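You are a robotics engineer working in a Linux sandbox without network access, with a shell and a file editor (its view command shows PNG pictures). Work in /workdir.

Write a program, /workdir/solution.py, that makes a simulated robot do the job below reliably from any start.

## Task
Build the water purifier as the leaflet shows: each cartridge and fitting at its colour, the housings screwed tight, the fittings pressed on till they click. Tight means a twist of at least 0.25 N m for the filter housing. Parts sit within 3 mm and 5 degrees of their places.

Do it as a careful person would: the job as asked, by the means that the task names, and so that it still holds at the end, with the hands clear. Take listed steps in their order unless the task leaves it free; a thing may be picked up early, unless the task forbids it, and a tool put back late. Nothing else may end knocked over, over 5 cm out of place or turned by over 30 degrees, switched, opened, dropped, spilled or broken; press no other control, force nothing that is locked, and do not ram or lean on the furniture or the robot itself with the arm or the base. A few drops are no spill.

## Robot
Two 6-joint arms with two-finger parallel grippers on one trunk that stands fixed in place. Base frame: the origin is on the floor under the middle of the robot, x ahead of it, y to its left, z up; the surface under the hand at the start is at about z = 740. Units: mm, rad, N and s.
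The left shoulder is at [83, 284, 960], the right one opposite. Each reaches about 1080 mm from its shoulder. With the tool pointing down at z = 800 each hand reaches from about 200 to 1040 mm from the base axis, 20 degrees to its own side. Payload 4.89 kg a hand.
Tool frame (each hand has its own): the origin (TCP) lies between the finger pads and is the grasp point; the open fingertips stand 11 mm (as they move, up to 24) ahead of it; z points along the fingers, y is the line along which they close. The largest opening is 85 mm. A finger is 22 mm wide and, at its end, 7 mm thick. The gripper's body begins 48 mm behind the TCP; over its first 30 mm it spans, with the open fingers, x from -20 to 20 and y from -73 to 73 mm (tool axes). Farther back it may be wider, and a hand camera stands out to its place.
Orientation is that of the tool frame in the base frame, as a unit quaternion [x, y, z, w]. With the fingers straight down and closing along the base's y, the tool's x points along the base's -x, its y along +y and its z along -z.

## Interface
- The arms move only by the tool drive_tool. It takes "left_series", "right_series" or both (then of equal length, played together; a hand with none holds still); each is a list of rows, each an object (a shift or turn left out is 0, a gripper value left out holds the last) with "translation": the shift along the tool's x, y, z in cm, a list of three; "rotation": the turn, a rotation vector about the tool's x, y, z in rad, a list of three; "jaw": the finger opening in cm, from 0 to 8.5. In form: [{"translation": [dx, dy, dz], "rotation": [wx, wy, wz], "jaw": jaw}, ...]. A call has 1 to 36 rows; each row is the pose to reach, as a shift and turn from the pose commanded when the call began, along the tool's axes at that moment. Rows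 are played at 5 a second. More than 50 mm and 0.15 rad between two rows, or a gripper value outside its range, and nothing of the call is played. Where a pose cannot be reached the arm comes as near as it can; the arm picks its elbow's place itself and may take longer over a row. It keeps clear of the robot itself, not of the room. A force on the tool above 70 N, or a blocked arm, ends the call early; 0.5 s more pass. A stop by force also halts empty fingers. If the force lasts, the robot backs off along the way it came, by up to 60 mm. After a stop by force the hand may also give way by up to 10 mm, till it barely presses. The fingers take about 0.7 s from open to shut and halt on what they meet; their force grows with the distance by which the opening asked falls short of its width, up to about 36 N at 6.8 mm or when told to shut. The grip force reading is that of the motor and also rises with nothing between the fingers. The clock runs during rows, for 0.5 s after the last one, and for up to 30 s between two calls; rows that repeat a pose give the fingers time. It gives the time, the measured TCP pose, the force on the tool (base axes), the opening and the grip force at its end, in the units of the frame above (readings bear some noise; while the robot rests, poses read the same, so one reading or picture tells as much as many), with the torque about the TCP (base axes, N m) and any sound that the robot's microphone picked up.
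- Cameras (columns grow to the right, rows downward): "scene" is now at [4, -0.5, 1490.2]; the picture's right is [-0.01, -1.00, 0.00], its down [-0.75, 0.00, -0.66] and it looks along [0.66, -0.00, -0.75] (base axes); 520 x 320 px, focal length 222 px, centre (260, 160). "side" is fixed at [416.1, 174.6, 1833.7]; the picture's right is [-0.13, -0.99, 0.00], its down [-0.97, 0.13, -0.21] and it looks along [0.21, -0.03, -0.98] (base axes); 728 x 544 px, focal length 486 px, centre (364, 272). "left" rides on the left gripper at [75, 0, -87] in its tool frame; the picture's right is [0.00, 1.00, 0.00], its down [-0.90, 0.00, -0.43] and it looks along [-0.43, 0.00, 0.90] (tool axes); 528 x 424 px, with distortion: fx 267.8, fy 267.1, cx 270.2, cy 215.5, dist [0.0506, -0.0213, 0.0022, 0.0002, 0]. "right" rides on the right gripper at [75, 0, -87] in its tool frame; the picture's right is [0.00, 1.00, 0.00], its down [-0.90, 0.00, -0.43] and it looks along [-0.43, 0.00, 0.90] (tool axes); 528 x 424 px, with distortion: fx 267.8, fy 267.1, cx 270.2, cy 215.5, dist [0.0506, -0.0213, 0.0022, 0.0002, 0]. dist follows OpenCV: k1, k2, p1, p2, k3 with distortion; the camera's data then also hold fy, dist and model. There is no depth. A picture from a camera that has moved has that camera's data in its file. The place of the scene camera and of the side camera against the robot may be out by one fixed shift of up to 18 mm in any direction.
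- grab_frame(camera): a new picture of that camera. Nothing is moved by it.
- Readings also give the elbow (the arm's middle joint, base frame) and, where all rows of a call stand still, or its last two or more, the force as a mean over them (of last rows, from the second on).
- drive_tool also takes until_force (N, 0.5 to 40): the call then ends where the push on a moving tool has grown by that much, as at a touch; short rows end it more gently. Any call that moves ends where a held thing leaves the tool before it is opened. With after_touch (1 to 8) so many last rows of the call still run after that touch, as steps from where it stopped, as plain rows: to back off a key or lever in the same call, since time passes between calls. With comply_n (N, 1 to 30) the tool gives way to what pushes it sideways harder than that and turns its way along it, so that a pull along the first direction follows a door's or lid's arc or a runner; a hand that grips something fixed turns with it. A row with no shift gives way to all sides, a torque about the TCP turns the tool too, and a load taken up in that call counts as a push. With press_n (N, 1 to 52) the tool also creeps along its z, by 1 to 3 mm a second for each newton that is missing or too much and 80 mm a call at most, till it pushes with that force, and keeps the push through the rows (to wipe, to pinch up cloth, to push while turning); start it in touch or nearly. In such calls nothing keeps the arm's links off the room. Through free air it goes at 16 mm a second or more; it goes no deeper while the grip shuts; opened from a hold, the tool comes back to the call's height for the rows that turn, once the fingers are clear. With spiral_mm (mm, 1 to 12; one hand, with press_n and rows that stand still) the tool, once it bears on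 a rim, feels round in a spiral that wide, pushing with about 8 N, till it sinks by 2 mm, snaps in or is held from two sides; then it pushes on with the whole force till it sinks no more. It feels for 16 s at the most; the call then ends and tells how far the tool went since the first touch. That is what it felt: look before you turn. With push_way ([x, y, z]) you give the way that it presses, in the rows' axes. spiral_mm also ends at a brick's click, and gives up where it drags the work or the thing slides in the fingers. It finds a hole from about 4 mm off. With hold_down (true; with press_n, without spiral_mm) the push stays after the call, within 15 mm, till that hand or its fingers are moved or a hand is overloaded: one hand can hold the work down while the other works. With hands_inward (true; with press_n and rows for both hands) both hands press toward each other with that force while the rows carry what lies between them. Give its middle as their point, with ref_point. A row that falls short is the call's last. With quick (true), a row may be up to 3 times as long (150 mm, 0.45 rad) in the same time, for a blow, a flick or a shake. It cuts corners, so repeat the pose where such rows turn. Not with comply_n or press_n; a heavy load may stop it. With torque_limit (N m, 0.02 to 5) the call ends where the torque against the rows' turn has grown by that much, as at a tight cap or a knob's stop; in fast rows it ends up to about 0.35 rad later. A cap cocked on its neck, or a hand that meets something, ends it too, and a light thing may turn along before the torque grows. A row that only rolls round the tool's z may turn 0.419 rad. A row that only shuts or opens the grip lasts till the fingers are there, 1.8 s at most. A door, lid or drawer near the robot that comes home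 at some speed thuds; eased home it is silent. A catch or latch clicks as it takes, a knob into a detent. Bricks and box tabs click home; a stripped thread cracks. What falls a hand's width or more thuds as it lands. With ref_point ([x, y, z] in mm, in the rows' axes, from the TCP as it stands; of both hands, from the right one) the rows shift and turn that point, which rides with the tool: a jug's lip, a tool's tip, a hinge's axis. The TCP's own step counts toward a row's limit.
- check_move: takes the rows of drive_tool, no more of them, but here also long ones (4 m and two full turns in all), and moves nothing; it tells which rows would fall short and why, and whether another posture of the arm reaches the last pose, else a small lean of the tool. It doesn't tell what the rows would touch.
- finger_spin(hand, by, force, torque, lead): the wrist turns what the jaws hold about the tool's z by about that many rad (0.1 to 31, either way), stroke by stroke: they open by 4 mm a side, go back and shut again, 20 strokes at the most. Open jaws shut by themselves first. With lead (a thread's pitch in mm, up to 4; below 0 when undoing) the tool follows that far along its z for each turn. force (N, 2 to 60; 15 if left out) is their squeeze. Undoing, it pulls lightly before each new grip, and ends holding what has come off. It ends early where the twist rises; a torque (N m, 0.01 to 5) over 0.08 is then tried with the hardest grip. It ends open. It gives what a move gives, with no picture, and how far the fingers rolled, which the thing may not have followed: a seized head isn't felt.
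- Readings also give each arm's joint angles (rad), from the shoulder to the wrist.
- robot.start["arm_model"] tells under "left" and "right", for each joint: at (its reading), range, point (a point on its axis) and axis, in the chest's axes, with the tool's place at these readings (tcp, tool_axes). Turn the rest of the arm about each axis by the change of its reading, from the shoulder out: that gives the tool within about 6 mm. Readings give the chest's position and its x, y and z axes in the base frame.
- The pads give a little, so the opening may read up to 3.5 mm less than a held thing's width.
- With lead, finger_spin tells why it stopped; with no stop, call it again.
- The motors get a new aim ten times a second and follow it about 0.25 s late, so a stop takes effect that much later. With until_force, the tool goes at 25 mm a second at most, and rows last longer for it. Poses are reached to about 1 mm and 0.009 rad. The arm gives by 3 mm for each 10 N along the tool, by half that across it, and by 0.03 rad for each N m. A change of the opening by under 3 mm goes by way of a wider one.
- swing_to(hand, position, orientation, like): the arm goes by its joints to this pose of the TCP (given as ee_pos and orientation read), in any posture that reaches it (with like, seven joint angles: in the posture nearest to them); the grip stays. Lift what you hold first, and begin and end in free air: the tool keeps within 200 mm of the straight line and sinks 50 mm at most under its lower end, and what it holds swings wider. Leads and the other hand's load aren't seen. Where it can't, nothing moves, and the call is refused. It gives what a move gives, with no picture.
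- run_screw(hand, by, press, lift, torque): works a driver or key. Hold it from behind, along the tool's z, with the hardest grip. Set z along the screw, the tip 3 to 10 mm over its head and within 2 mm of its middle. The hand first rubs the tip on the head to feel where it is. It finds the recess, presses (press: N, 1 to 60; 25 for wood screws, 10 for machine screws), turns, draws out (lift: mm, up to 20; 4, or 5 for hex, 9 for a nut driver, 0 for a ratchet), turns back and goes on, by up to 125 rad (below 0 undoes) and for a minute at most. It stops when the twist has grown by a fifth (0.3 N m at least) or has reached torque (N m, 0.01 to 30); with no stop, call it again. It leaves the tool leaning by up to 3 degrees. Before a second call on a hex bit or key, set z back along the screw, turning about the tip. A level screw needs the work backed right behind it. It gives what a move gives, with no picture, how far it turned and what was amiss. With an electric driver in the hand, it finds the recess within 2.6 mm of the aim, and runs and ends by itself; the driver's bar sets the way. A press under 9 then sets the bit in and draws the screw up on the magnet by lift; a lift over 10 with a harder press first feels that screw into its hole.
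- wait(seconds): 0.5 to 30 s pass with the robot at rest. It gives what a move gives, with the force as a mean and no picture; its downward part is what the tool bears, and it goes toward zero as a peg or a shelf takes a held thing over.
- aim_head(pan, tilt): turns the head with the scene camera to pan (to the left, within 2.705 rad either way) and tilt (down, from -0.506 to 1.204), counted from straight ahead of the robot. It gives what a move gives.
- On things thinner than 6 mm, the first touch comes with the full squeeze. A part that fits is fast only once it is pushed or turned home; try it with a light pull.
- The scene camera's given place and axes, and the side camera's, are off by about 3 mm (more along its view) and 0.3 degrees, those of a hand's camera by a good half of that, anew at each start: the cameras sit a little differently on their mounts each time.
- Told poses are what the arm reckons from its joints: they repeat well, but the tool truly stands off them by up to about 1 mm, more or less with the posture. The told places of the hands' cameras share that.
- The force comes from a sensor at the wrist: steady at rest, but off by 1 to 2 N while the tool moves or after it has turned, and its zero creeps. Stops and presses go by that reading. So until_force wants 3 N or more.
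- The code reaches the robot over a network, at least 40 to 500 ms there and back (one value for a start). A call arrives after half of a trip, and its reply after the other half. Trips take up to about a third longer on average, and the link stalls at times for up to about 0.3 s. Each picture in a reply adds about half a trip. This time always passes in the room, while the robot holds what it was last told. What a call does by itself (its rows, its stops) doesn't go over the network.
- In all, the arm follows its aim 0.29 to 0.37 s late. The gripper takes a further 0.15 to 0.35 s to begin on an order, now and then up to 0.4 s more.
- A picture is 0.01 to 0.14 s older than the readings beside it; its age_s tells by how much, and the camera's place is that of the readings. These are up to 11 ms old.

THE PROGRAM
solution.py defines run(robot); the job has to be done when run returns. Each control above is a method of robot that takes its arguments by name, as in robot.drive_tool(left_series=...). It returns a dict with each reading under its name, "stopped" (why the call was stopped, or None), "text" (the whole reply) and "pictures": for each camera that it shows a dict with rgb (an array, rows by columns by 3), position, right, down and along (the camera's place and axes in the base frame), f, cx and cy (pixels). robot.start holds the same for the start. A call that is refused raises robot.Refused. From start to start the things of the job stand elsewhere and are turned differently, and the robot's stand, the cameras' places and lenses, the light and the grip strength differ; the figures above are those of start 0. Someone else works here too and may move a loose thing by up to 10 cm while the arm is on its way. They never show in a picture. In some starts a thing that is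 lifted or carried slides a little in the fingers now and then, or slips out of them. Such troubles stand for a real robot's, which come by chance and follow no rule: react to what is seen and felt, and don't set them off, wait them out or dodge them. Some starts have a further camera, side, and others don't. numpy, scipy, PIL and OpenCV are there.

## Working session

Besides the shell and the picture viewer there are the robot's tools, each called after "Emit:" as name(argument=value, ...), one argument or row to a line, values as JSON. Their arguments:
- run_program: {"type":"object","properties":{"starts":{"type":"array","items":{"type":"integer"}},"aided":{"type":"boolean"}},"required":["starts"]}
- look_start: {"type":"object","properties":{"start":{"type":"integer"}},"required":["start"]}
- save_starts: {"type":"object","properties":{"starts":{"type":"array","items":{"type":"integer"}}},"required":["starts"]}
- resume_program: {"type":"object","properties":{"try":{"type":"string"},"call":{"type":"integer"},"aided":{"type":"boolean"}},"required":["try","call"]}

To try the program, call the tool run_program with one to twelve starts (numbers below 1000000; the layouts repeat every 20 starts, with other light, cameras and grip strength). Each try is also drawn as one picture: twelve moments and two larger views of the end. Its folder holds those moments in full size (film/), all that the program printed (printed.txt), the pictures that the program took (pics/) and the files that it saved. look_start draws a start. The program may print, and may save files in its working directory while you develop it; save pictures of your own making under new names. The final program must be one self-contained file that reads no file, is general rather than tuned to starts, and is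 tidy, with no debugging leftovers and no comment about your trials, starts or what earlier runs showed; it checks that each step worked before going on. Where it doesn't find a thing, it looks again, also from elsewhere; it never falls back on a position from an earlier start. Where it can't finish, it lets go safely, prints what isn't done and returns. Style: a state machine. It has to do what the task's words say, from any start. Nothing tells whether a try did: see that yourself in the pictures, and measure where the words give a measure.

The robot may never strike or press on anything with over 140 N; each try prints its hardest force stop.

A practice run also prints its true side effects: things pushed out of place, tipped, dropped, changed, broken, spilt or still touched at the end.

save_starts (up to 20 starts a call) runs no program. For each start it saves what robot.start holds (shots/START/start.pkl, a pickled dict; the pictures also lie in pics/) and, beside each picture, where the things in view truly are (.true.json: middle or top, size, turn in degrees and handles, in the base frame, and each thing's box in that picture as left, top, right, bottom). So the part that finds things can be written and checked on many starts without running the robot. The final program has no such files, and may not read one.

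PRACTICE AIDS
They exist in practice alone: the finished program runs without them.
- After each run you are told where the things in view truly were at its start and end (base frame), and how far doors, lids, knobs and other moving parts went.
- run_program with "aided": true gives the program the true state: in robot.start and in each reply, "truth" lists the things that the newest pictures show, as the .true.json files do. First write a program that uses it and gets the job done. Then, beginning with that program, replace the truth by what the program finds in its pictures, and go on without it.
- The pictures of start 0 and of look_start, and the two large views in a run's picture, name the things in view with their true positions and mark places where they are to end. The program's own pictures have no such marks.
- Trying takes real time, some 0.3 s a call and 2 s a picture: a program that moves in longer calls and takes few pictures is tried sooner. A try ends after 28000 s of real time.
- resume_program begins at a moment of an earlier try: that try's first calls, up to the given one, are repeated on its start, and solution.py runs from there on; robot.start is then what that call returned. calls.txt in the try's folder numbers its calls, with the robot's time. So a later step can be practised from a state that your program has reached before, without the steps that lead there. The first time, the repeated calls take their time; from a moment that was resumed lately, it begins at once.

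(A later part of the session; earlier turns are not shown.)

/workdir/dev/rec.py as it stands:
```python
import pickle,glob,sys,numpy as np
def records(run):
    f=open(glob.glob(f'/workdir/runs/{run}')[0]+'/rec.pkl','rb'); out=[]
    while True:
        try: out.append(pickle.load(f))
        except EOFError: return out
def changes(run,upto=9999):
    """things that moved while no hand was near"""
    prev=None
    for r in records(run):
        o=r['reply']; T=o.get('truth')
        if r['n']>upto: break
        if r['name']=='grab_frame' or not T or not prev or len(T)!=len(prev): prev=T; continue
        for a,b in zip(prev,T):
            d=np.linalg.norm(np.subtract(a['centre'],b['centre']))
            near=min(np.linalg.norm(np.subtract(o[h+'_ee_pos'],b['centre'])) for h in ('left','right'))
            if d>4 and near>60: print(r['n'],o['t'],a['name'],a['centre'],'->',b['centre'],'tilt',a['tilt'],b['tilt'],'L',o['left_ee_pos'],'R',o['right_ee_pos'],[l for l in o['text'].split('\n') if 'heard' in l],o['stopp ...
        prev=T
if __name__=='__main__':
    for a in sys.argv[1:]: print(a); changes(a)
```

```bash
cd /workdir; ls runs/045_start305/pics | tail -24; ls runs/045_start305/film; cat dev/pic.py; cat dev/ends.py
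```

```text
388_right.json
388_right.png
390_right.json
390_right.png
392_right.json
392_right.png
397_right.json
397_right.png
399_right.json
399_right.png
404_right.json
404_right.png
410_left.json
410_left.png
412_left.json
412_left.png
422_right.json
422_right.png
424_right.json
424_right.png
428_right.json
428_right.png
430_right.json
430_right.png
00_0s.png
01_53s.png
02_76s.png
03_111s.png
04_146s.png
05_193s.png
06_244s.png
07_304s.png
08_379s.png
09_533s.png
10_662s.png
11_807s.png
import sys; sys.path.insert(0,'/workdir/dev')
from rec import *
from lib import *
KINDS = {k.name: k for k in [TABLE, BASE, LEAFLET, TRAY, *RACKS, *KIT]}
_cache={}
def at(run,n):
    """view, scene, snapshot, truth at picture call n"""
    if run not in _cache: _cache[run]=records(run)
    R=_cache[run]; i=[r['n'] for r in R].index(n); r=R[i]; h=r['args']['camera']; sn=r['snap']
    p=dict(r['picture']); p['rgb']=cv2.imdecode(p['png'],1)
    v=View(p,*sn['tools'][h],sn['cams'][h][0])
    white=sn['cams'][h][1]
    if white is None: white=[q['snap']['cams'][h][1] for q in R if 'snap' in q and q['snap']['cams'][h][1] is not None][0]
    v.balance(white); v.hand=h
    S=Scene(); S.table=sn['table']; S.things=[Thing(KINDS[a],b.copy(),m) for a,b,m in sn['things']]
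    T=[q['reply'].get('truth') for q in R[:i+1] if q['reply'].get('truth') and q['name']!='grab_frame']
    return v,S,sn,(T[-1] if T else None)
def pics(run):
    if run not in _cache: _cache[run]=records(run)
    return [(r['n'],r['snap']['state']) for r in _cache[run] if 'picture' in r]
if __name__=='__main__':
    ims=[]
    for n in map(int,sys.argv[2:]):
        v,S,sn,T=at(sys.argv[1],n); im=show(v,[],zoom=1.5,label=f"{n} {sn['state']}")
        for t in [S.base]+([S.things[sn['target']]] if sn['target'] is not None else []):
            m=match_edges(v,t.kind.body,t.pose,3,S.besides(t))
            for u,w in zip(v.project(apply(t.pose,m.points)),m.weights):
                cv2.circle(im,(int((528-u[0])*12),int((424-u[1])*12)),10,(0,255,0) if w>.5 else (0,0,255),-1,cv2.LINE_AA,3)
        ims.append(im)
    sheet(ims,2)
import sys,glob,cv2,numpy as np
runs=[glob.glob(f'/workdir/runs/{a}')[0] for a in sys.argv[2:]]
rows=[]
for r in runs:
    im=cv2.imread(r+'/film.png')[600:].copy(); cv2.putText(im,r.split('/')[-1],(5,20),0,0.6,(255,255,255),2); rows.append(im)
cv2.imwrite(f'/workdir/pics/{sys.argv[1]}.png',np.vstack(rows))
```

View /workdir/runs/045_start305/film.png

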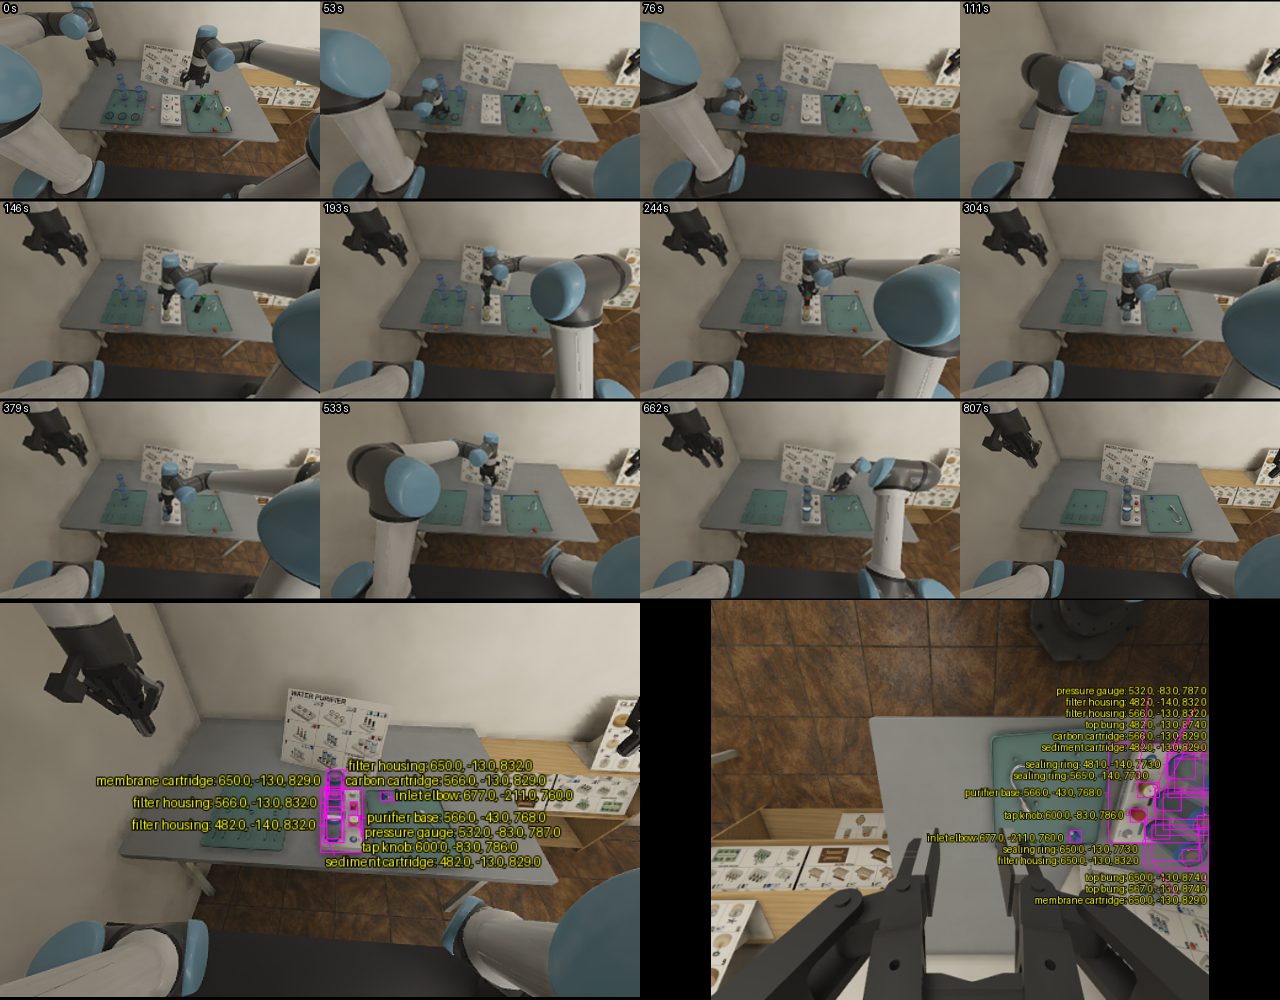

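```bash
cd /workdir; cat dev/lib.py; cat runs/045_start305/pics/430_right.json; python - <<'E'
import cv2, numpy as np
ims=[]
for n in ['410_left','412_left','422_right','424_right','428_right','430_right']:
    im=cv2.imread(f'/workdir/runs/045_start305/pics/{n}.png'); im=cv2.rotate(im,cv2.ROTATE_180); cv2.putText(im,n,(5,20),0,0.6,(255,255,255),2); ims.append(im)
cv2.imwrite('/workdir/pics/f305.png',np.vstack([np.hstack(ims[:3]),np.hstack(ims[3:])]))
E
```

```text
import glob,pickle,sys,os,time
_src=''.join(open(f).read() for f in sorted(glob.glob('/workdir/src/[0-9]*.py')))
open('/tmp/_sol.py','w').write(_src)
exec(compile(_src,'/tmp/_sol.py','exec'))
np.set_printoptions(precision=2,suppress=True,linewidth=170)
def toolpose(l,h):
    T=np.eye(4); T[:3,:3]=Rotation.from_quat(l[h+'_orientation']).as_matrix(); T[:3,3]=l[h+'_ee_pos']; return T
def loadv(f,h,mount=CAMERA_MOUNT,white=None):
    p=pickle.load(open(f,'rb')); T=toolpose(p['last'],h)
    if white is None: white=np.array([104,108,104.]) if h=='left' else np.array([116,118,116.])
    v=View(p,T,p['last'][h+'_width'],mount); v.balance(white); return v
def show(v,items=(),box=None,size=None,zoom=3,mask=False,label=None):
    """items: (body,pose)"""
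    im=np.clip(v.rgb[:,:,::-1]*135,0,255).astype(np.uint8)
    if mask: im[v.free==0,2]=140
    if box is None and items and size:
        uv=np.vstack([v.project(apply(p,b.points)) for b,p in items]); c=(uv.min(0)+uv.max(0))/2; s=(uv.max(0)-uv.min(0)).max()/2*1.15+6
        box=(c[0]-s,c[1]-s,c[0]+s,c[1]+s)
    if box is None: box=(0,0,im.shape[1],im.shape[0])
    if size: zoom=size/(box[2]-box[0])
    W,H=(size,size) if size else (int((box[2]-box[0])*zoom),int((box[3]-box[1])*zoom))
    M=np.array([[-zoom,0,box[2]*zoom],[0,-zoom,box[3]*zoom]],float)
    im=cv2.warpAffine(im,M,(W,H),flags=cv2.INTER_CUBIC)
    for b,p in items:
        rows=b.edges(apply(inverse(p),v.eye))
        for u in v.project(apply(p,rows[:,:3])):
            q=np.clip(M@[*u,1],-5000,5000); cv2.circle(im,(int(q[0]*8),int(q[1]*8)),8,(0,255,255),-1,cv2.LINE_AA,3)
    if label: cv2.putText(im,label,(3,14),0,.5,(255,0,255),1,cv2.LINE_AA)
    return im
def sheet(ims,cols,f='/workdir/pics/a.png'):
    ims=list(ims); ims+=[ims[0]*0]*(-len(ims)%cols)
    cv2.imwrite(f,np.vstack([np.hstack(ims[i:i+cols]) for i in range(0,len(ims),cols)]))
{"position": [504.0, -383.7, 953.0], "right": [0.5398, -0.8372, 0.088], "down": [-0.7786, -0.5363, -0.3257], "along": [0.3199, 0.1074, -0.9413], "f": 267.8, "cx": 270.2, "cy": 215.5, "fy": 267.1, "dist": [0.0506, -0.0213, 0.0022, 0.0002, 0], "model": "radial", "age_s": 0.103}
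```

View /workdir/pics/f305.png

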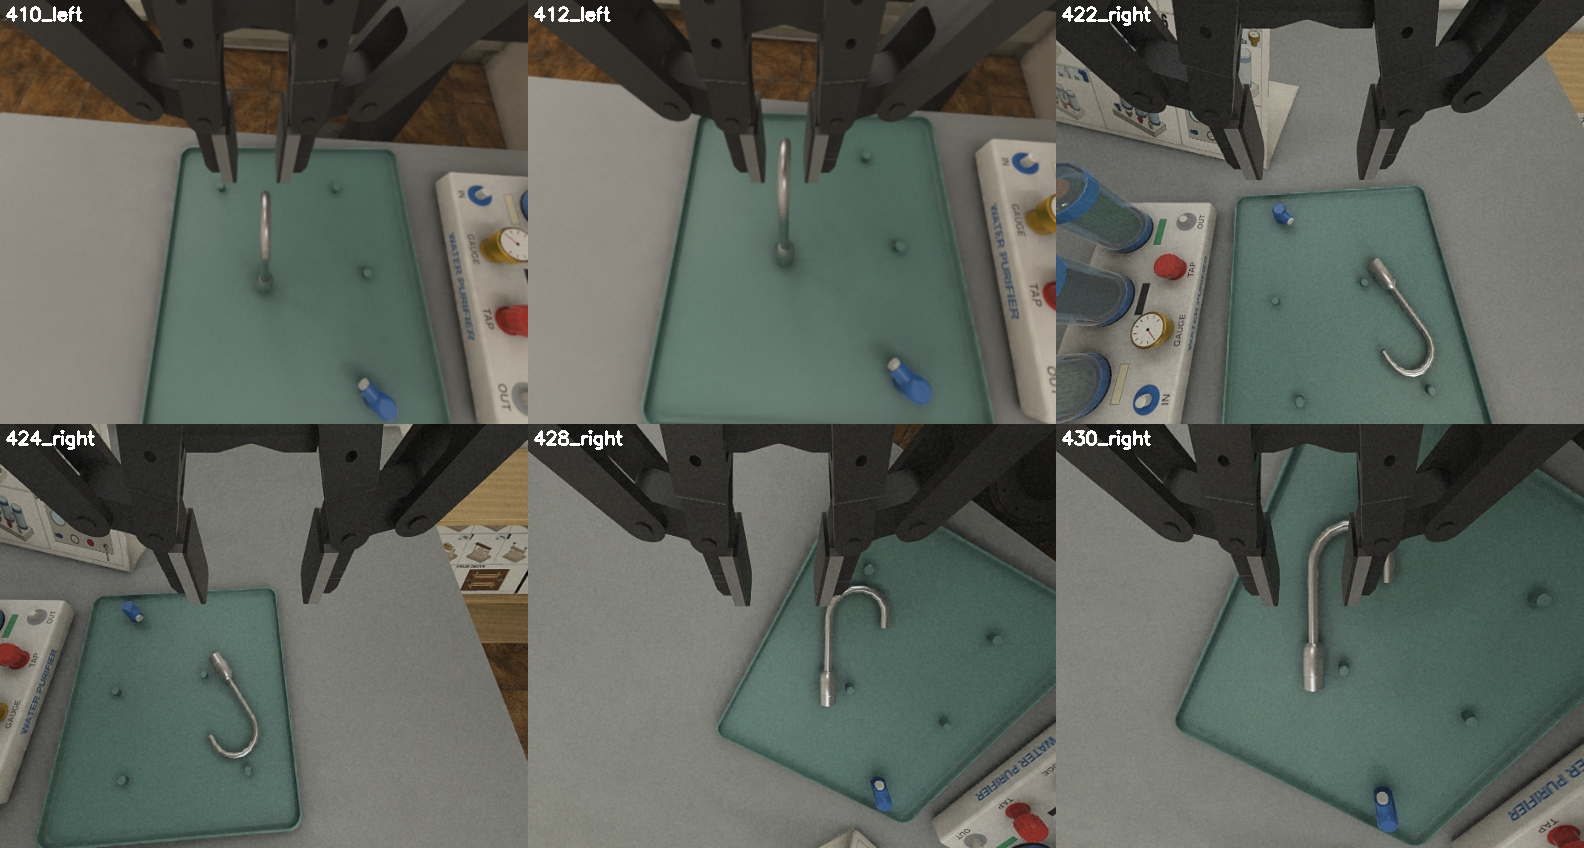

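```bash
cd /workdir; cat dev/mock.py | head -80; cat dev/harness.py; cat mk.sh; grep -n "SPOUT" src/*.py
```

```text
from lib import *
import traceback
KINDS={k.name:k for k in [TABLE,BASE,LEAFLET,TRAY,*RACKS,*KIT]}
class Mock:
    class Refused(Exception): pass
    def __init__(s,st):
        s.start=pickle.load(open(f'/workdir/shots/{st%20}/start.pkl','rb')); s.T={h:toolpose(s.start,h) for h in HOMES}; s.w=dict(left=85,right=85); s.t=0; s.n=0; s.notes=[]; s.tz=0; s.by={}
    def reply(s,stopped=None,heard=None):
        o=dict(stopped=stopped,heard=heard,t=s.t)
        for h,T in s.T.items():
            o[h+'_ee_pos']=T[:3,3]; o[h+'_orientation']=Rotation.from_matrix(T[:3,:3]).as_quat(); o[h+'_width']=s.w[h]; o[h+'_wrist_torque']=[0,0,s.tz]; o[h+'_ft_force']=[0,0,0]
        return o
    def tick(s,d): s.t+=d; s.by[s.j._state]=s.by.get(s.j._state,0)+d
    def wait(s,**k): return s.reply()
    def drive_tool(s,**k):
        j=s.j; s.n+=1; s.tick(.9); stopped=heard=None
        for h in HOMES:
            rows=k.get(h+'_series'); hand=[x for x in j.hands if x.name==h][0]
            if not rows: continue
            assert len(rows)<=36
            P=[np.eye(4)]+[placed(turn(r.get('rotation',[0,0,0])),10*np.array(r.get('translation',[0,0,0]))) for r in rows]
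            for a,b in zip(P,P[1:]):
                rv=rotvec_of(inverse(a)@b)
                if apart(a,b)>50 or np.linalg.norm(rv)>(0.419 if np.linalg.norm(rv[:2])<1e-3 else .15): raise s.Refused(f'row too long {apart(a,b):.0f} {rv}')
            T0=s.T[h]; bad=np.isinf(hand.arm.strain(T0@np.array(P[1:])))
            if bad.any():
                T=T0@P[1+bad.argmax()]; pivot,link,normal=hand.arm.wrist(T[:3,3],T[:3,2])
                s.notes.append(f'[{j._state} {h[0]} unreach {bad.sum()}/{len(bad)} span {np.linalg.norm(np.cross(pivot-100*link-hand.arm.root,normal)):.0f} r{hand.arm.roll(T):.2f}]')
            for i,(p,r) in enumerate(zip(P[1:],rows)):
                if h=='left' or 'left_series' not in k: s.tick(max(.2,apart(P[i],p)/25 if 'until_force' in k else 0))
                s.T[h]=T0@p
                if 'jaw' in r:
                    s.w[h]=r['jaw']*10 or j.plan.hold.width; s.tick(.7); s.tz=0
                if 'until_force' in k and j._state in('insert','set_down') and s.T[h][2,3]<j.target[2,3]:
                    s.T[h][2,3]=j.target[2,3]; stopped='touch'; heard='snap'*(j.step.kind in FITTINGS); break
                if 'torque_limit' in k and j.step.turned+r['rotation'][2]>19.1: stopped='torque'; break
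                if j._state=='tighten' and 'rotation' in r and s.w[h]<60: s.tz+=.15
        return s.reply(stopped,heard)
class FV:
    def __init__(s,t): s.tool=t
    def taken_from(s,t): return s
def mk(st):
    R=Mock(st); j=R.j=Job(R); L=pickle.load(open(f'/workdir/dev/scene{st}.pkl','rb')); S=j.scene
    def survey():
        j.tour(); S.table=L[0][1]; S.things=[Thing(KINDS[n],p) for n,p in L[1:]]; S.things+=[Thing(r,t.pose) for r,t in zip(RACKS,sorted(S.all(TRAY),key=lambda t:t.middle[1]))]; return State.CHOOSE
    j.survey=survey
    S.confirm=S.confirm_base=lambda *a:True; S.review=lambda *a:None
    def cs(t,seat,v): t.pose=seat; return True
    S.confirm_seat=cs
    for h in j.hands: h.picture=R.start['pictures'][h.name]; h.look=lambda h=h:(R.tick(1.2),FV(h.tool))[1]
    return R,j
import lib
lean=lambda T:np.degrees(np.arccos(np.clip(-T[2,2],-1,1)))
_print=print
def one(st):
    global print
    lib.refit=lambda body,pose,*a:(pose,1); lib.with_heading=lambda k,p,v:p
    R,j=mk(st); t0=time.time(); o=R.notes
    lib.print=lambda m:o.append('!!'+m) if not m.startswith('done') else None
    def wrap_state(name):
        f=getattr(j,name)
        def g():
            j._state=name; c=time.process_time(); out=f(); R.tick(time.process_time()-c); p=j.plan
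            if name=='choose' and out is State.AIM:
                a,b=lean(p.grasp),lean(p.goal@p.hold.pose)
                o.append(f"{p.thing.kind.name.split()[-1][:2]}{p.hand.name[0].upper()}{p.cost:.0f}"+(f"({a:.0f},{b:.0f})" if a+b>1 else '')+('' if p.mounts else f'>{p.goal[:2,3].round()}'))
            if name=='regrip': o.append('s'+p.hand.name[0].upper()+f'{-p.cost:.0f}')
            if name=='search': raise SystemError('search')
            return out
        setattr(j,name,g)
    for s_ in State: wrap_state(s_.name.lower())
    try: j.run()
    except Exception: o.append(traceback.format_exc()[-200:])
    _print(st,f'cpu{time.time()-t0:.0f} t{R.t:.0f} n{R.n}',' '.join(o),{k:round(v) for k,v in R.by.items()} if len(sys.argv)==2 else '',flush=True)
if __name__=='__main__':
    from multiprocessing import Pool
    cv2.setNumThreads(1)
    Pool(2).map(one,[int(a) for a in sys.argv[1:]] or range(21,41),1)


# ================= development harness =================
import pickle, time, os, traceback
np.set_printoptions(precision=1, suppress=True, linewidth=200)
_log = open('log.txt', 'w', buffering=1)
_print = print
def log(*a): _log.write(' '.join(map(str, a)) + '\n')
def print(*a):
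    log('PRINT', *a)
KINDS = {k.name: k for k in [TABLE, BASE, LEAFLET, TRAY, *RACKS, *KIT]}
def tilt_of(P): return np.degrees(np.arccos(np.clip(P[2, 2], -1, 1)))
def snapshot(j):
    th = j.scene.things
    return dict(table=j.scene.table, things=[(t.kind.name, t.pose.copy(), t.mounted) for t in th], steps=[(s.place.copy(), th.index(s.thing) if s.thing in th else None, s.turned, s.fast, s.done) for s in j.steps], hand=j.hand.name,
                cams={h.name: (h.mount, h.white) for h in j.hands}, held=j.held, tools={h.name: (h.tool, h.opening) for h in j.hands},
                target=th.index(j.plan.thing) if j.plan and j.plan.thing in th else None, state=getattr(j, '_state', None))
class Rec:
    def __init__(s, robot):
        s.r = robot; s.start = dict(robot.start); s.Refused = robot.Refused; s.n = 0; s.job = None; s.known = []; s.truth = []; s.t = 0
        s.f = open('rec.pkl', 'wb')
        s.rng = np.random.default_rng(int(sum(int(p['rgb'].sum()) for p in s.start.get('pictures', {}).values())))
        s.slips = [int(s.rng.choice(g)) for g in globals().get('SLIPS', ())]; log('SLIPS', s.slips)
    def __getattr__(s, name):
        def call(**k):
            j = s.job; key = j.hand.name + '_series' if j else ''
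            if name == 'drive_tool' and getattr(j, '_state', '') == 'carry' and j.steps.index(j.step) in s.slips and len(k[key]) > 3:
                s.slips.remove(j.steps.index(j.step)); cut = s.rng.integers(3, len(k[key]) + 1); rows = k[key] = k[key][:cut]
                for row in rows[-3:]: row['jaw'] = (j.hand.opening + 10) / 10
                s.r.drive_tool(**k); s.n += 1; o = dict(s.r.drive_tool(**{key: [{'jaw': 0}]})); o['stopped'] = 'INJECTED slip'
            else: o = getattr(s.r, name)(**k)
            s.n += 1; s.t = o.get('t', s.t)
            s.truth = o.get('truth') or []
            rec = dict(n=s.n, name=name, args=k, reply={a: b for a, b in o.items() if a != 'pictures'})
            if name == 'grab_frame':
                rec['snap'] = snapshot(j); p = dict(o['pictures'][k['camera']]); p['png'] = cv2.imencode('.png', p.pop('rgb'))[1]; rec['picture'] = p; log(f'  {s.n} pic {k["camera"]}')
            else:
                h = j.hand.name; opts = {a: b for a, b in k.items() if 'series' not in a and a != 'push_way'}
                rows = k.get(h + '_series') or []
                heard = [l for l in o['text'].split('\n') if not l.startswith(('left', 'right', 'chest', 'head pan', 't:', 'stopped in'))]
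                if h + '_ee_pos' in o:
                    log(f"  {s.n} t{s.t:.0f} {h[0]} {name if name != 'drive_tool' else len(rows)}{' jaw%.0f' % (rows[-1]['jaw'] * 10) if rows and 'jaw' in rows[-1] else ''} {opts or ''} p{np.array(o[h+'_ee_pos'])} r{o[h+'_joint angles'][6]:.2f} F{np.array(o[h+'_ft_force'])} Tz{o[h+'_wrist_torque'][2]} w{o[h+'_width']} g{o[h+'_finger_force']:.0f}",
                        ('STOP ' + o['stopped'].split('): ')[-1].replace('the force on the tool changed by as much as was asked', 'touch').split('; the commanded')[0].replace('it sank and bears again, or is held from two sides', 'sank')[:120]) if o['stopped'] else '', '|'.join(heard).replace(' tool went since the first touch', '')[:200])
            pickle.dump(rec, s.f); s.f.flush()
            return o
        return call
    def true(s, thing):
        c = [t for t in s.truth if t['name'].endswith(thing.kind.name)]
        if not c: return ''
        t = min(c, key=lambda t: np.linalg.norm(t['centre'] - thing.middle))
        return f"ERR{thing.middle - t['centre']} tilt {tilt_of(thing.pose):.0f}/{t['tilt']}" + (f" yaw {np.degrees(heading(thing.pose[:, 0])):.1f}/{t['yaw']}" if thing.kind.keyed or thing.kind is BASE else '')
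_fit = fit
def fit(body, pose, views, ways, *a, **k):
    P, q = _fit(body, pose, views, ways, *a, **k)
    st = [f.name for f in traceback.extract_stack(limit=5)]
    if not ({'readings', 'furniture', 'with_heading'} & set(st) or 'measure' in st and 'confirm' in st):
        nm = [n for n, kd in KINDS.items() if kd.body is body]
        rev = any(f.name == 'review' for f in traceback.extract_stack(limit=5))
        if not rev or q < 0.4:
            log(f"      {'review' if rev else 'fit'} {nm[0] if nm else '?'} v{len(views)} w{len(ways)} d{apply(P, body.middle) - apply(pose, body.middle)} r{np.degrees(rotvec_of(P @ inverse(pose)))} q{q:.2f}")
    return P, q
def run(robot):
    R = Rec(robot)
    if RESUME:
        sn = pickle.load(open(RESUME, 'rb')); R.start.setdefault('arm_model', sn['arm_model']); R.n = sn['n']
        if 'left_ee_pos' not in R.start: R.start.update(robot.wait(seconds=0.5)); R.n += 1
    elif 'arm_model' not in R.start:
        R.start['arm_model'] = pickle.load(open('/workdir/runs/027_start110/snap12.pkl', 'rb'))['arm_model']; R.start.update(robot.wait(seconds=0.5))
    j = R.job = Job(R); t0 = time.time()
    def wrap_state(name):
        f = getattr(j, name)
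        def g():
            p0 = j.plan; j._state = name; c0 = time.process_time()
            if name == 'choose':
                pickle.dump({**snapshot(j), 'n': R.n, 'arm_model': R.start['arm_model']}, open(f'snap{R.n}.pkl', 'wb'))
            log(f"{name.upper()} [{j.step.kind.name if j.step else '-'}] call {R.n}")
            try: out = f()
            except (Trouble, robot.Refused): raise
            except Exception: log(traceback.format_exc()); raise
            p = j.plan
            if name == 'survey':
                for t in j.scene.things: log('    ', t.kind.name, t.middle, R.true(t))
                for h in j.hands: log('    mount', h.mount[:3, 3] - CAMERA_MOUNT[:3, 3], np.degrees(rotvec_of(inverse(CAMERA_MOUNT) @ h.mount)) * 10)
            elif name == 'choose' and out is State.AIM:
                log(f"    plan {p.hand.name} {p.thing.kind.name} at {p.thing.middle} cost {p.cost:.1f} w{p.hold.width} lean {180 - tilt_of(p.grasp):.0f}/{180 - tilt_of(p.goal @ p.hold.pose):.0f} {'mount' if p.mounts else 'DETOUR'} {p.goal[:3, 3]} cpu {time.process_time() - c0:.1f}")
            elif (p := p or p0) and R.truth:
                if j.held is not None: p.thing.pose = j.hand.tool @ j.held
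                log('    =>', R.true(p.thing), '| base', R.true(j.scene.base) if name in ('carry', 'align', 'verify', 'screw') else '')
            return out
        setattr(j, name, g)
    for st in State: wrap_state(st.name.lower())
    if RESUME:
        j.scene.table = sn['table']; j.scene.things = [Thing(KINDS[n], p, m) for n, p, m in sn['things']]
        for s, (pl, i, tu, fa, s.done) in zip(j.steps, sn['steps']): s.place, s.thing, s.turned, s.fast = pl, (None if i is None else j.scene.things[i]), tu, fa
        for h in j.hands: h.mount, h.white = sn['cams'][h.name]; h.look()
        j.hand = [h for h in j.hands if h.name == sn['hand']][0]
        j.survey = lambda: State.CHOOSE
    if ONLY:
        sv = j.survey
        def survey():
            out = sv()
            if out is State.CHOOSE:
                for i, s in enumerate(j.steps):
                    if i not in ONLY and not s.done:
                        s.turned, s.fast, s.done = 19, True, True; s.thing = Thing(s.kind, j.scene.base.pose @ s.seat, True)
                        if i < min(ONLY) or s.kind is HOUSING and 12 <= max(ONLY) and min(ONLY) >= 9: j.scene.things.append(s.thing)
            return out
        j.survey = survey; j.inspect = lambda: setattr(j, 'doubtful', False) or State.CHOOSE
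    experiment(j, R) if 'experiment' in globals() else j.run()
    log(f'END t={R.t} real={time.time() - t0:.0f} left={[s.kind.name for s in j.steps if not s.done]}')
    _print(f'END t={R.t} left={[s.kind.name for s in j.steps if not s.done]}')
#!/bin/bash
# mk.sh [final] | mk.sh dev RESUME ONLY
cd /workdir
cat src/[0-9]*.py > solution.py
if [ "$1" != final ]; then echo -e "\nRESUME = ${2:-None}\nONLY = ${3:-None}" >> solution.py; cat dev/harness.py >> solution.py; [ -n "$4" ] && cat $4 >> solution.py; fi
python -m pyflakes solution.py 2>/dev/null | head; wc -l solution.py
src/15_parts.py:16:SPOUT_PEG = (20.0, -30.0)
src/15_parts.py:126:    pegs = [stub(3, *place) for place in (SPOUT_PEG, (5, 84), (-98, 59), (-98, -82))]
src/15_parts.py:210:ELBOW, GAUGE, KNOB, SPOUT = FITTINGS = elbow_kind(), gauge_kind(), knob_kind(), spout_kind()
src/15_parts.py:211:KIT = {HOUSING: 3, **dict.fromkeys(CARTRIDGES, 1), KNOB: 1, BUNG: 3, GAUGE: 1, ELBOW: 1, RING: 3, SPOUT: 1}
src/35_find.py:247:        lift, count = shift(0, 0, self.level + max(raised, 2)), 8 if kind is SPOUT else 2 if raised else 3
src/35_find.py:269:        guesses = self.guesses(kind, search, [standing], on_tray if kind is SPOUT else on_table)
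src/35_find.py:283:        heights = () if kind is SPOUT else (DECK, BOSS_TOP, BOSS_TOP + CARTRIDGES[0].body.height)
src/35_find.py:294:        fair = [r for r in readings if r.quality > kind.least and (kind is not SPOUT or r.merit > 0.75)]
src/35_find.py:344:        return apply(self.all(RACKS[0])[0].pose, (*SPOUT_PEG, TRAY_FLOOR))
src/50_plan.py:180:        pegged = thing.kind is SPOUT and rest[2, 2] > 0.95
src/70_job.py:43:    return steps + [Step(kind, np.array([pegs[kind], PEG_Y, DECK]), 14) for kind in (KNOB, GAUGE, SPOUT, ELBOW)]
src/70_job.py:158:        onto_peg = self.plan.thing.kind is SPOUT and self.plan.goal[2, 2] > 0.95
```

```bash
cd /workdir; sed -n 1,247p src/15_parts.py
```

```text
# ------------------------------------------------------------------ the kit

DECK = 32.0
BOSS_TOP = DECK + 12
BOSS_X = (-84.5, 0.0, 84.5)
BOSS_Y = 30.2
PEG_X = (-98.7, -34.25, 34.25, 98.7)
PEG_Y = -40.2
TABLE_HALF_WIDTH = 700.0
TRAY_HALF = np.array([158.0, 142.0])
TRAY_FLOOR = 4.0
TRAY_RIM = 14.0
RAIL_TOP = 12.7
SPOUT_PEG = (20.0, -30.0)
CARD = turn(deg(30) * Y)
PRESENT = 0.35


@dataclass(frozen=True)
class Grip:
    """Where the fingers may take a part: round a point, with their tips `beyond` mm past it.
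    The less sure a grip is, the higher is its cost.  In a blind one the camera cannot tell how the part sits."""
    point: tuple
    width: float
    beyond: float
    headings: tuple = tuple(range(0, 360, 15))
    cost: float = 0.0
    blind: bool = False


@dataclass(eq=False)
class Kind:
    """A sort of thing.  Its spots (colour, points, weight) are what a search looks for.  Each of its
    rests, standing first, tells which way of it then points up (tilt from z and heading, in degrees).
    A true fit of it is better than `least`.  A round thing's outline shows no heading;
    a keyed part is mounted at the base's heading; `sweep` bounds the headings that are searched.
    A thing that looks quite different once it has fallen over has a second kind for that look."""
    name: str
    body: Body
    spots: list
    rests: tuple = ((0, 0),)
    grips: tuple = ()
    least: float = PRESENT
    round: bool = True
    keyed: bool = False
    sweep: float = 180
    lying: "Kind" = None

    def seen_at(self, pose):
        return self.lying if self.lying and pose[2, 2] < 0.7 else self

    def resting(self):
        for tilt, way in self.rests:
            pose = turn(-deg(tilt) * Y) @ turn(-deg(way) * Z)
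            middle = apply(pose, self.body.middle) * (tilt > 20)
            yield shift(-middle[:2], -apply(pose, self.body.points)[:, 2].min()) @ pose

    @property
    def small(self):
        return bool(self.body.extent < 30)


def tilted(*tilts):
    return tuple((tilt, 0) for tilt in tilts)


def hoops(radius, *heights, count=6):
    return np.vstack([radius * circle(count) + height * Z for height in heights])


def table_kind():
    """The origin is in the middle of the top's front edge; the floor shows before it and on its right."""
    def border(out):
        corner = np.array([-out, -TABLE_HALF_WIDTH - out, 0])
        return np.vstack([spaced(corner, corner + 1100 * Y, 70), spaced(corner, corner + 400 * X, 40)])

    outline = oblong_mark(shift(1000, 0, 0), 1000, TABLE_HALF_WIDTH, (-1, 0, 1.3), 15)
    near = (outline.rows[:, 0] < 400) & (outline.rows[:, 1] < 400)
    top = Block((0, -TABLE_HALF_WIDTH, -30), (900, TABLE_HALF_WIDTH, 0))
    spots = [(brown, border(8), 1), (brown, border(-8), -1)]
    return Kind("table", Body([top], [Mark(outline.rows[near], Z)]), spots, round=False, sweep=15)


def base_kind():
    on_white = (-0.7, 0, -0.3)
    solids = [Block((-127, -67, 0), (127, 67, DECK - 1))]
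    for x, tint in zip(BOSS_X, ((0, 0.3, -1), DARK, on_white)):
        at = shift(x, BOSS_Y, 0)
        solids.append(Turned([(23, DECK), (23, BOSS_TOP)], None, at))
        solids.append(Turned([(5.7, BOSS_TOP), (5.7, DECK + 26), (4.7, DECK + 27)], tint, at))
    solids += [Turned([(5, DECK), (5, DECK + 14)], None, shift(x, PEG_Y, 0)) for x in PEG_X]
    tints = ((-0.8, -0.3, 0.3), (0, -0.2, -0.8), (0, -0.5, -0.5), DARK)
    marks = [disc_mark(np.array([x, PEG_Y, DECK]), 13, tint) for x, tint in zip(PEG_X, tints)]
    marks += [oblong_mark(shift(x, -9, DECK), 18, 4.3, tint, 2) for x, tint in zip(BOSS_X[1:], (DARK, on_white))]
    marks.append(Brink(oblong_mark(shift(0, 0, DECK - 1.1), 127.7, 67.7, LIGHT, 5).rows, Z))
    spots = [(colour, hoops(9, DECK, count=4) + (x, PEG_Y, 0), 0.25) for x, colour in zip(PEG_X, (blue, gold, red))]
    spots.append((green, spaced((70, -9, DECK), (100, -9, DECK), 10), 0.25))
    return Kind("base", Body(solids, marks), spots, round=False)


def leaflet_kind():
    solids = [Block((-2, -212, 0), (8, 212, 306), CARD), Block((0, -212, 0), (190, 212, 8))]
    outline = oblong_mark(CARD @ shift(0, 0, 155.5) @ turn(-np.pi / 2 * Y), 148.5, 210, ANY, 8)
    icons = ((orange, [(77, 180)]), (red, [(-166, 180), (-148, 44), (-147, 138)]), (blue, [(76, 95), (-93, 44)]),
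             (pale_blue, [(-100, 72), (-134, 72), (-168, 72)]))
    spots = [(colour, apply(CARD, [(0, *place) for place in places]), 0.25) for colour, places in icons]
    return Kind("leaflet", Body(solids, [outline]), spots, round=False, sweep=45)


def tray_kind():
    (a, b), solids = TRAY_HALF, []
    for side in (np.eye(4), turn(np.pi * Z)):
        solids += [Block((a - 5, -b, 0), (a, b, TRAY_RIM), side), Block((-a, b - 5, 0), (a, b, TRAY_RIM), side)]
    inner, outer = (oblong_mark(shift(0, 0, TRAY_RIM), a + d, b + d, ANY, 55).rows[:, :3] for d in (-8, 10))
    outline = oblong_mark(shift(0, 0, TRAY_RIM - 1), a, b, TEAL, 8)
    return Kind("tray", Body(solids, [outline]), [(teal, inner, 1), (teal, outer, -1)], round=False, sweep=90)


def rack_kinds():
    """What stands up from the trays' floors: pegs on the right one, rails and cups on the left one."""
    def stub(radius, x, y):
        return Turned([(radius, 0), (radius, RAIL_TOP)], None, shift(x, y, 0))

    pegs = [stub(3, *place) for place in (SPOUT_PEG, (5, 84), (-98, 59), (-98, -82))]
    cups = [stub(9.5, -3, y) for y in (-89, 1, 91)]
    rails = [Block((-121, y + side - 2.5, 0), (-77, y + side + 2.5, RAIL_TOP - 1))
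             for y in (-89, 1, 91) for side in (-16.5, 16.5)]
    return Kind("pegs", Body(pegs), []), Kind("rails and cups", Body(rails + cups), [])


def ring_kind():
    cord = [(24.7, 0), (28.7, 0), (29.75, 1.8), (28.7, 3.6), (24.7, 3.6), (23.7, 1.8)]
    body = Body([Turned(cord, DARK, hollow=True)])
    spots = [(black, hoops(26.7, 2, count=16), 1.3), (black, hoops(13, 2), -0.7), (black, hoops(38, 2), -0.6)]
    return Kind("sealing ring", body, spots, grips=(Grip((0, 0, 1.8), 59, 3.3),), least=0.5)


def cartridge_kind(name, tint, colour):
    body = Body([Turned([(19.65, 0), (19.65, 90.6)], tint)], [disc_mark(90.6 * Z, 6.5, DARK)])
    spots = [(colour, hoops(16, 6, 32, 58, 86), 1), (colour, hoops(32, 102), -0.5)]
    return Kind(f"{name} cartridge", body, spots, tilted(0, 90), (Grip((0, 0, 74), 39, 13),), least=0.55)


def bung_kind():
    body = Body([Turned([(4.5, 0), (5.4, 1), (5.4, 10.3)], ORANGE),
                 Turned([(11.75, 10.3), (11.75, 19.9), (11.3, 20.4)], ORANGE)])
    spots = [(orange, np.vstack([hoops(9, 12, 19), hoops(3, 2, count=3)]), 1), (orange, hoops(22, 18), -0.8)]
    grips = tuple(Grip((0, 0, z), 23.5, 3.5, cost=cost) for z, cost in ((15.5, 0), (17.7, 1.2), (10.8, 1.2)))
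    return Kind("top bung", body, spots, tilted(0, 56, 90, 180), grips, least=0.55)


def housing_kind():
    bands = [band_mark(28.9, 14, Z, BLUE), band_mark(28.9, 95.5, -Z, BLUE), band_mark(28.9, 112.4, Z, BLUE)]
    body = Body([Turned([(28.9, 0), (28.9, 112.9), (26.6, 115.2)], BLUE)], bands)
    spots = [(pale_blue, hoops(25, 5, 40, 75, 110), 1), (pale_blue, hoops(42, 128), -0.5)]
    return Kind("filter housing", body, spots, tilted(0, 90), (Grip((0, 0, 101), 58, 14),))


def knob_kind():
    body = Body([Turned([(9, 0), (9, 13.5)], RED), Turned([(13.6, 13.5), (13.6, 25.5), (11.5, 27.6)], RED)],
                [disc_mark(0 * Z, 5.5, DARK, -Z)])
    spots = [(red, np.vstack([hoops(11, 15, 26), hoops(6, 2, count=4)]), 1)]
    return Kind("tap knob", body, spots, tilted(0, 71, 90, 180), (Grip((0, 0, 17), 27.5, 4),), least=0.48)


def gauge_kind():
    body = Body([Turned([(8.7, 0), (8.7, 16.8)], YELLOW), Turned([(17.15, 16.8), (17.15, 29.7)], YELLOW)],
                [disc_mark(29.7 * Z, 15.05, (-0.3, 0, 1)), disc_mark(0 * Z, 5.5, DARK, -Z)])
    spots = [(gold, np.vstack([hoops(15.5, 18, 27, count=8), hoops(6, 2, count=4)]), 1),
             (bright, hoops(9, 30), 0.4), (gold, hoops(30, 27), -0.6), (bright, hoops(26, 30), -0.4)]
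    grips = (Grip((0, 0, 19.5), 34, 4),)
    return Kind("pressure gauge", body, spots, tilted(0, 64, 90, 180), grips, least=0.45, keyed=True)


def elbow_kind():
    nozzle = shift(0, 0, 23.9) @ turn(-np.pi / 2 * Y)
    body = Body([Turned([(9.25, 0), (9.25, 30.3), (6.75, 32.8)], BLUE),
                 Turned([(6.83, 0), (6.83, 20.1)], BLUE, nozzle), Turned([(5.5, 20.1), (5.5, 23.2)], None, nozzle)])
    spots = [(blue, np.vstack([hoops(6, 3, 28, count=4), apply(nozzle, hoops(3, 17, count=4))]), 1)]
    grips = (Grip((-7, 0, 19), 32.4, 4, (90, 270)), Grip((0, 0, 19), 18.5, 4, (0, 180)),
             *(Grip((-7, side, 19), 32.4, 4, (81, 99, 261, 279), 2) for side in (-3.5, 3.5)))
    rests = (*tilted(0, 50, 180), (90, 81), (90, -81))
    return Kind("inlet elbow", body, spots, rests, grips, least=0.48, round=False, keyed=True)


def spout_kind():
    """The spout stands only on its peg in a tray, and leans there; by one grip its bend hides its foot."""
    a = np.linspace(0, np.pi, 34)
    arc = np.stack([0 * a, 30 * np.cos(a) - 30, 97.2 + 30 * np.sin(a)], 1)
    line = np.vstack([spaced(37.4 * Z, arc[0], 3), arc, spaced(arc[-1], arc[-1] - 12 * Z, 3)])
    body = Body([Turned([(9.5, 0), (9.5, 33.4), (5.5, 37.4)], ANY), Tube(line, 3.9, ANY)])
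    beside = np.vstack([line[19::8] + side * X for side in (-14, 14)])
    along = np.vstack([line[::3], 10 * Z, 25 * Z])
    spots = [(chrome, along, 1), (chrome, beside, -0.8)]
    grips = (Grip((0, -7, 104), 7.9, 18, (270,)), Grip((0, -7, 104), 7.9, 18, (90,), cost=2, blind=True),
             Grip((0, 0, 25), 19, 3, (0, 90, 180, 270)), *(Grip((x, 0, 25), 19, 3, (0, 180), 1) for x in (-2, 2)))
    rests = ((4, 90), (90, 5), (90, 175))
    streak = Body([Tube(line, 2.2, LIGHT), Tube(spaced(0 * Z, 33 * Z, 3), 4.5, LIGHT)])
    lying = Kind("lying spout", streak, [(glint, along, 1)])
    return Kind("spout", body, spots, rests, grips, least=0.4, round=False, keyed=True, lying=lying)


TABLE, BASE, LEAFLET, TRAY, RACKS = table_kind(), base_kind(), leaflet_kind(), tray_kind(), rack_kinds()
RING, BUNG, HOUSING = ring_kind(), bung_kind(), housing_kind()
BUNG_TOP = Body([Turned([(11.5, 19.9), (11.5, 20.4)], ORANGE)])
CARTRIDGES = (cartridge_kind("sediment", CREAM, cream), cartridge_kind("carbon", DARK, black),
              cartridge_kind("membrane", GREEN, green))
ELBOW, GAUGE, KNOB, SPOUT = FITTINGS = elbow_kind(), gauge_kind(), knob_kind(), spout_kind()
KIT = {HOUSING: 3, **dict.fromkeys(CARTRIDGES, 1), KNOB: 1, BUNG: 3, GAUGE: 1, ELBOW: 1, RING: 3, SPOUT: 1}


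@dataclass(eq=False)
class Thing:
    kind: Kind
    pose: np.ndarray
    mounted: bool = False

    @property
    def middle(self):
        return apply(self.pose, self.kind.body.middle)

    @property
    def top(self):
        return (self.kind.body.points @ self.pose[2, :3]).max() + self.pose[2, 3]

    @property
    def rest(self):
        """Its pose, brought over the origin of level ground."""
        return shift(-self.middle[:2], -apply(self.pose, self.kind.body.points)[:, 2].min()) @ self.pose

    @property
    def upright(self):
        return self.pose[2, 2] > 0.95

    def pieces(self):
        return [apply(self.pose, piece) for piece in self.kind.body.pieces]

    def distance(self, points, limit):
        """The distance of points from the thing, as far as it is under the limit."""
        body, local = self.kind.body, apply(inverse(self.pose), points)
        near = (abs(local - body.middle) < body.half + np.expand_dims(limit, -1)).all(-1)
        distances = np.zeros(near.shape) + limit
        if near.any():
            distances[near] = np.minimum(distances[near], body.distance(local[near]))
        return distances
```

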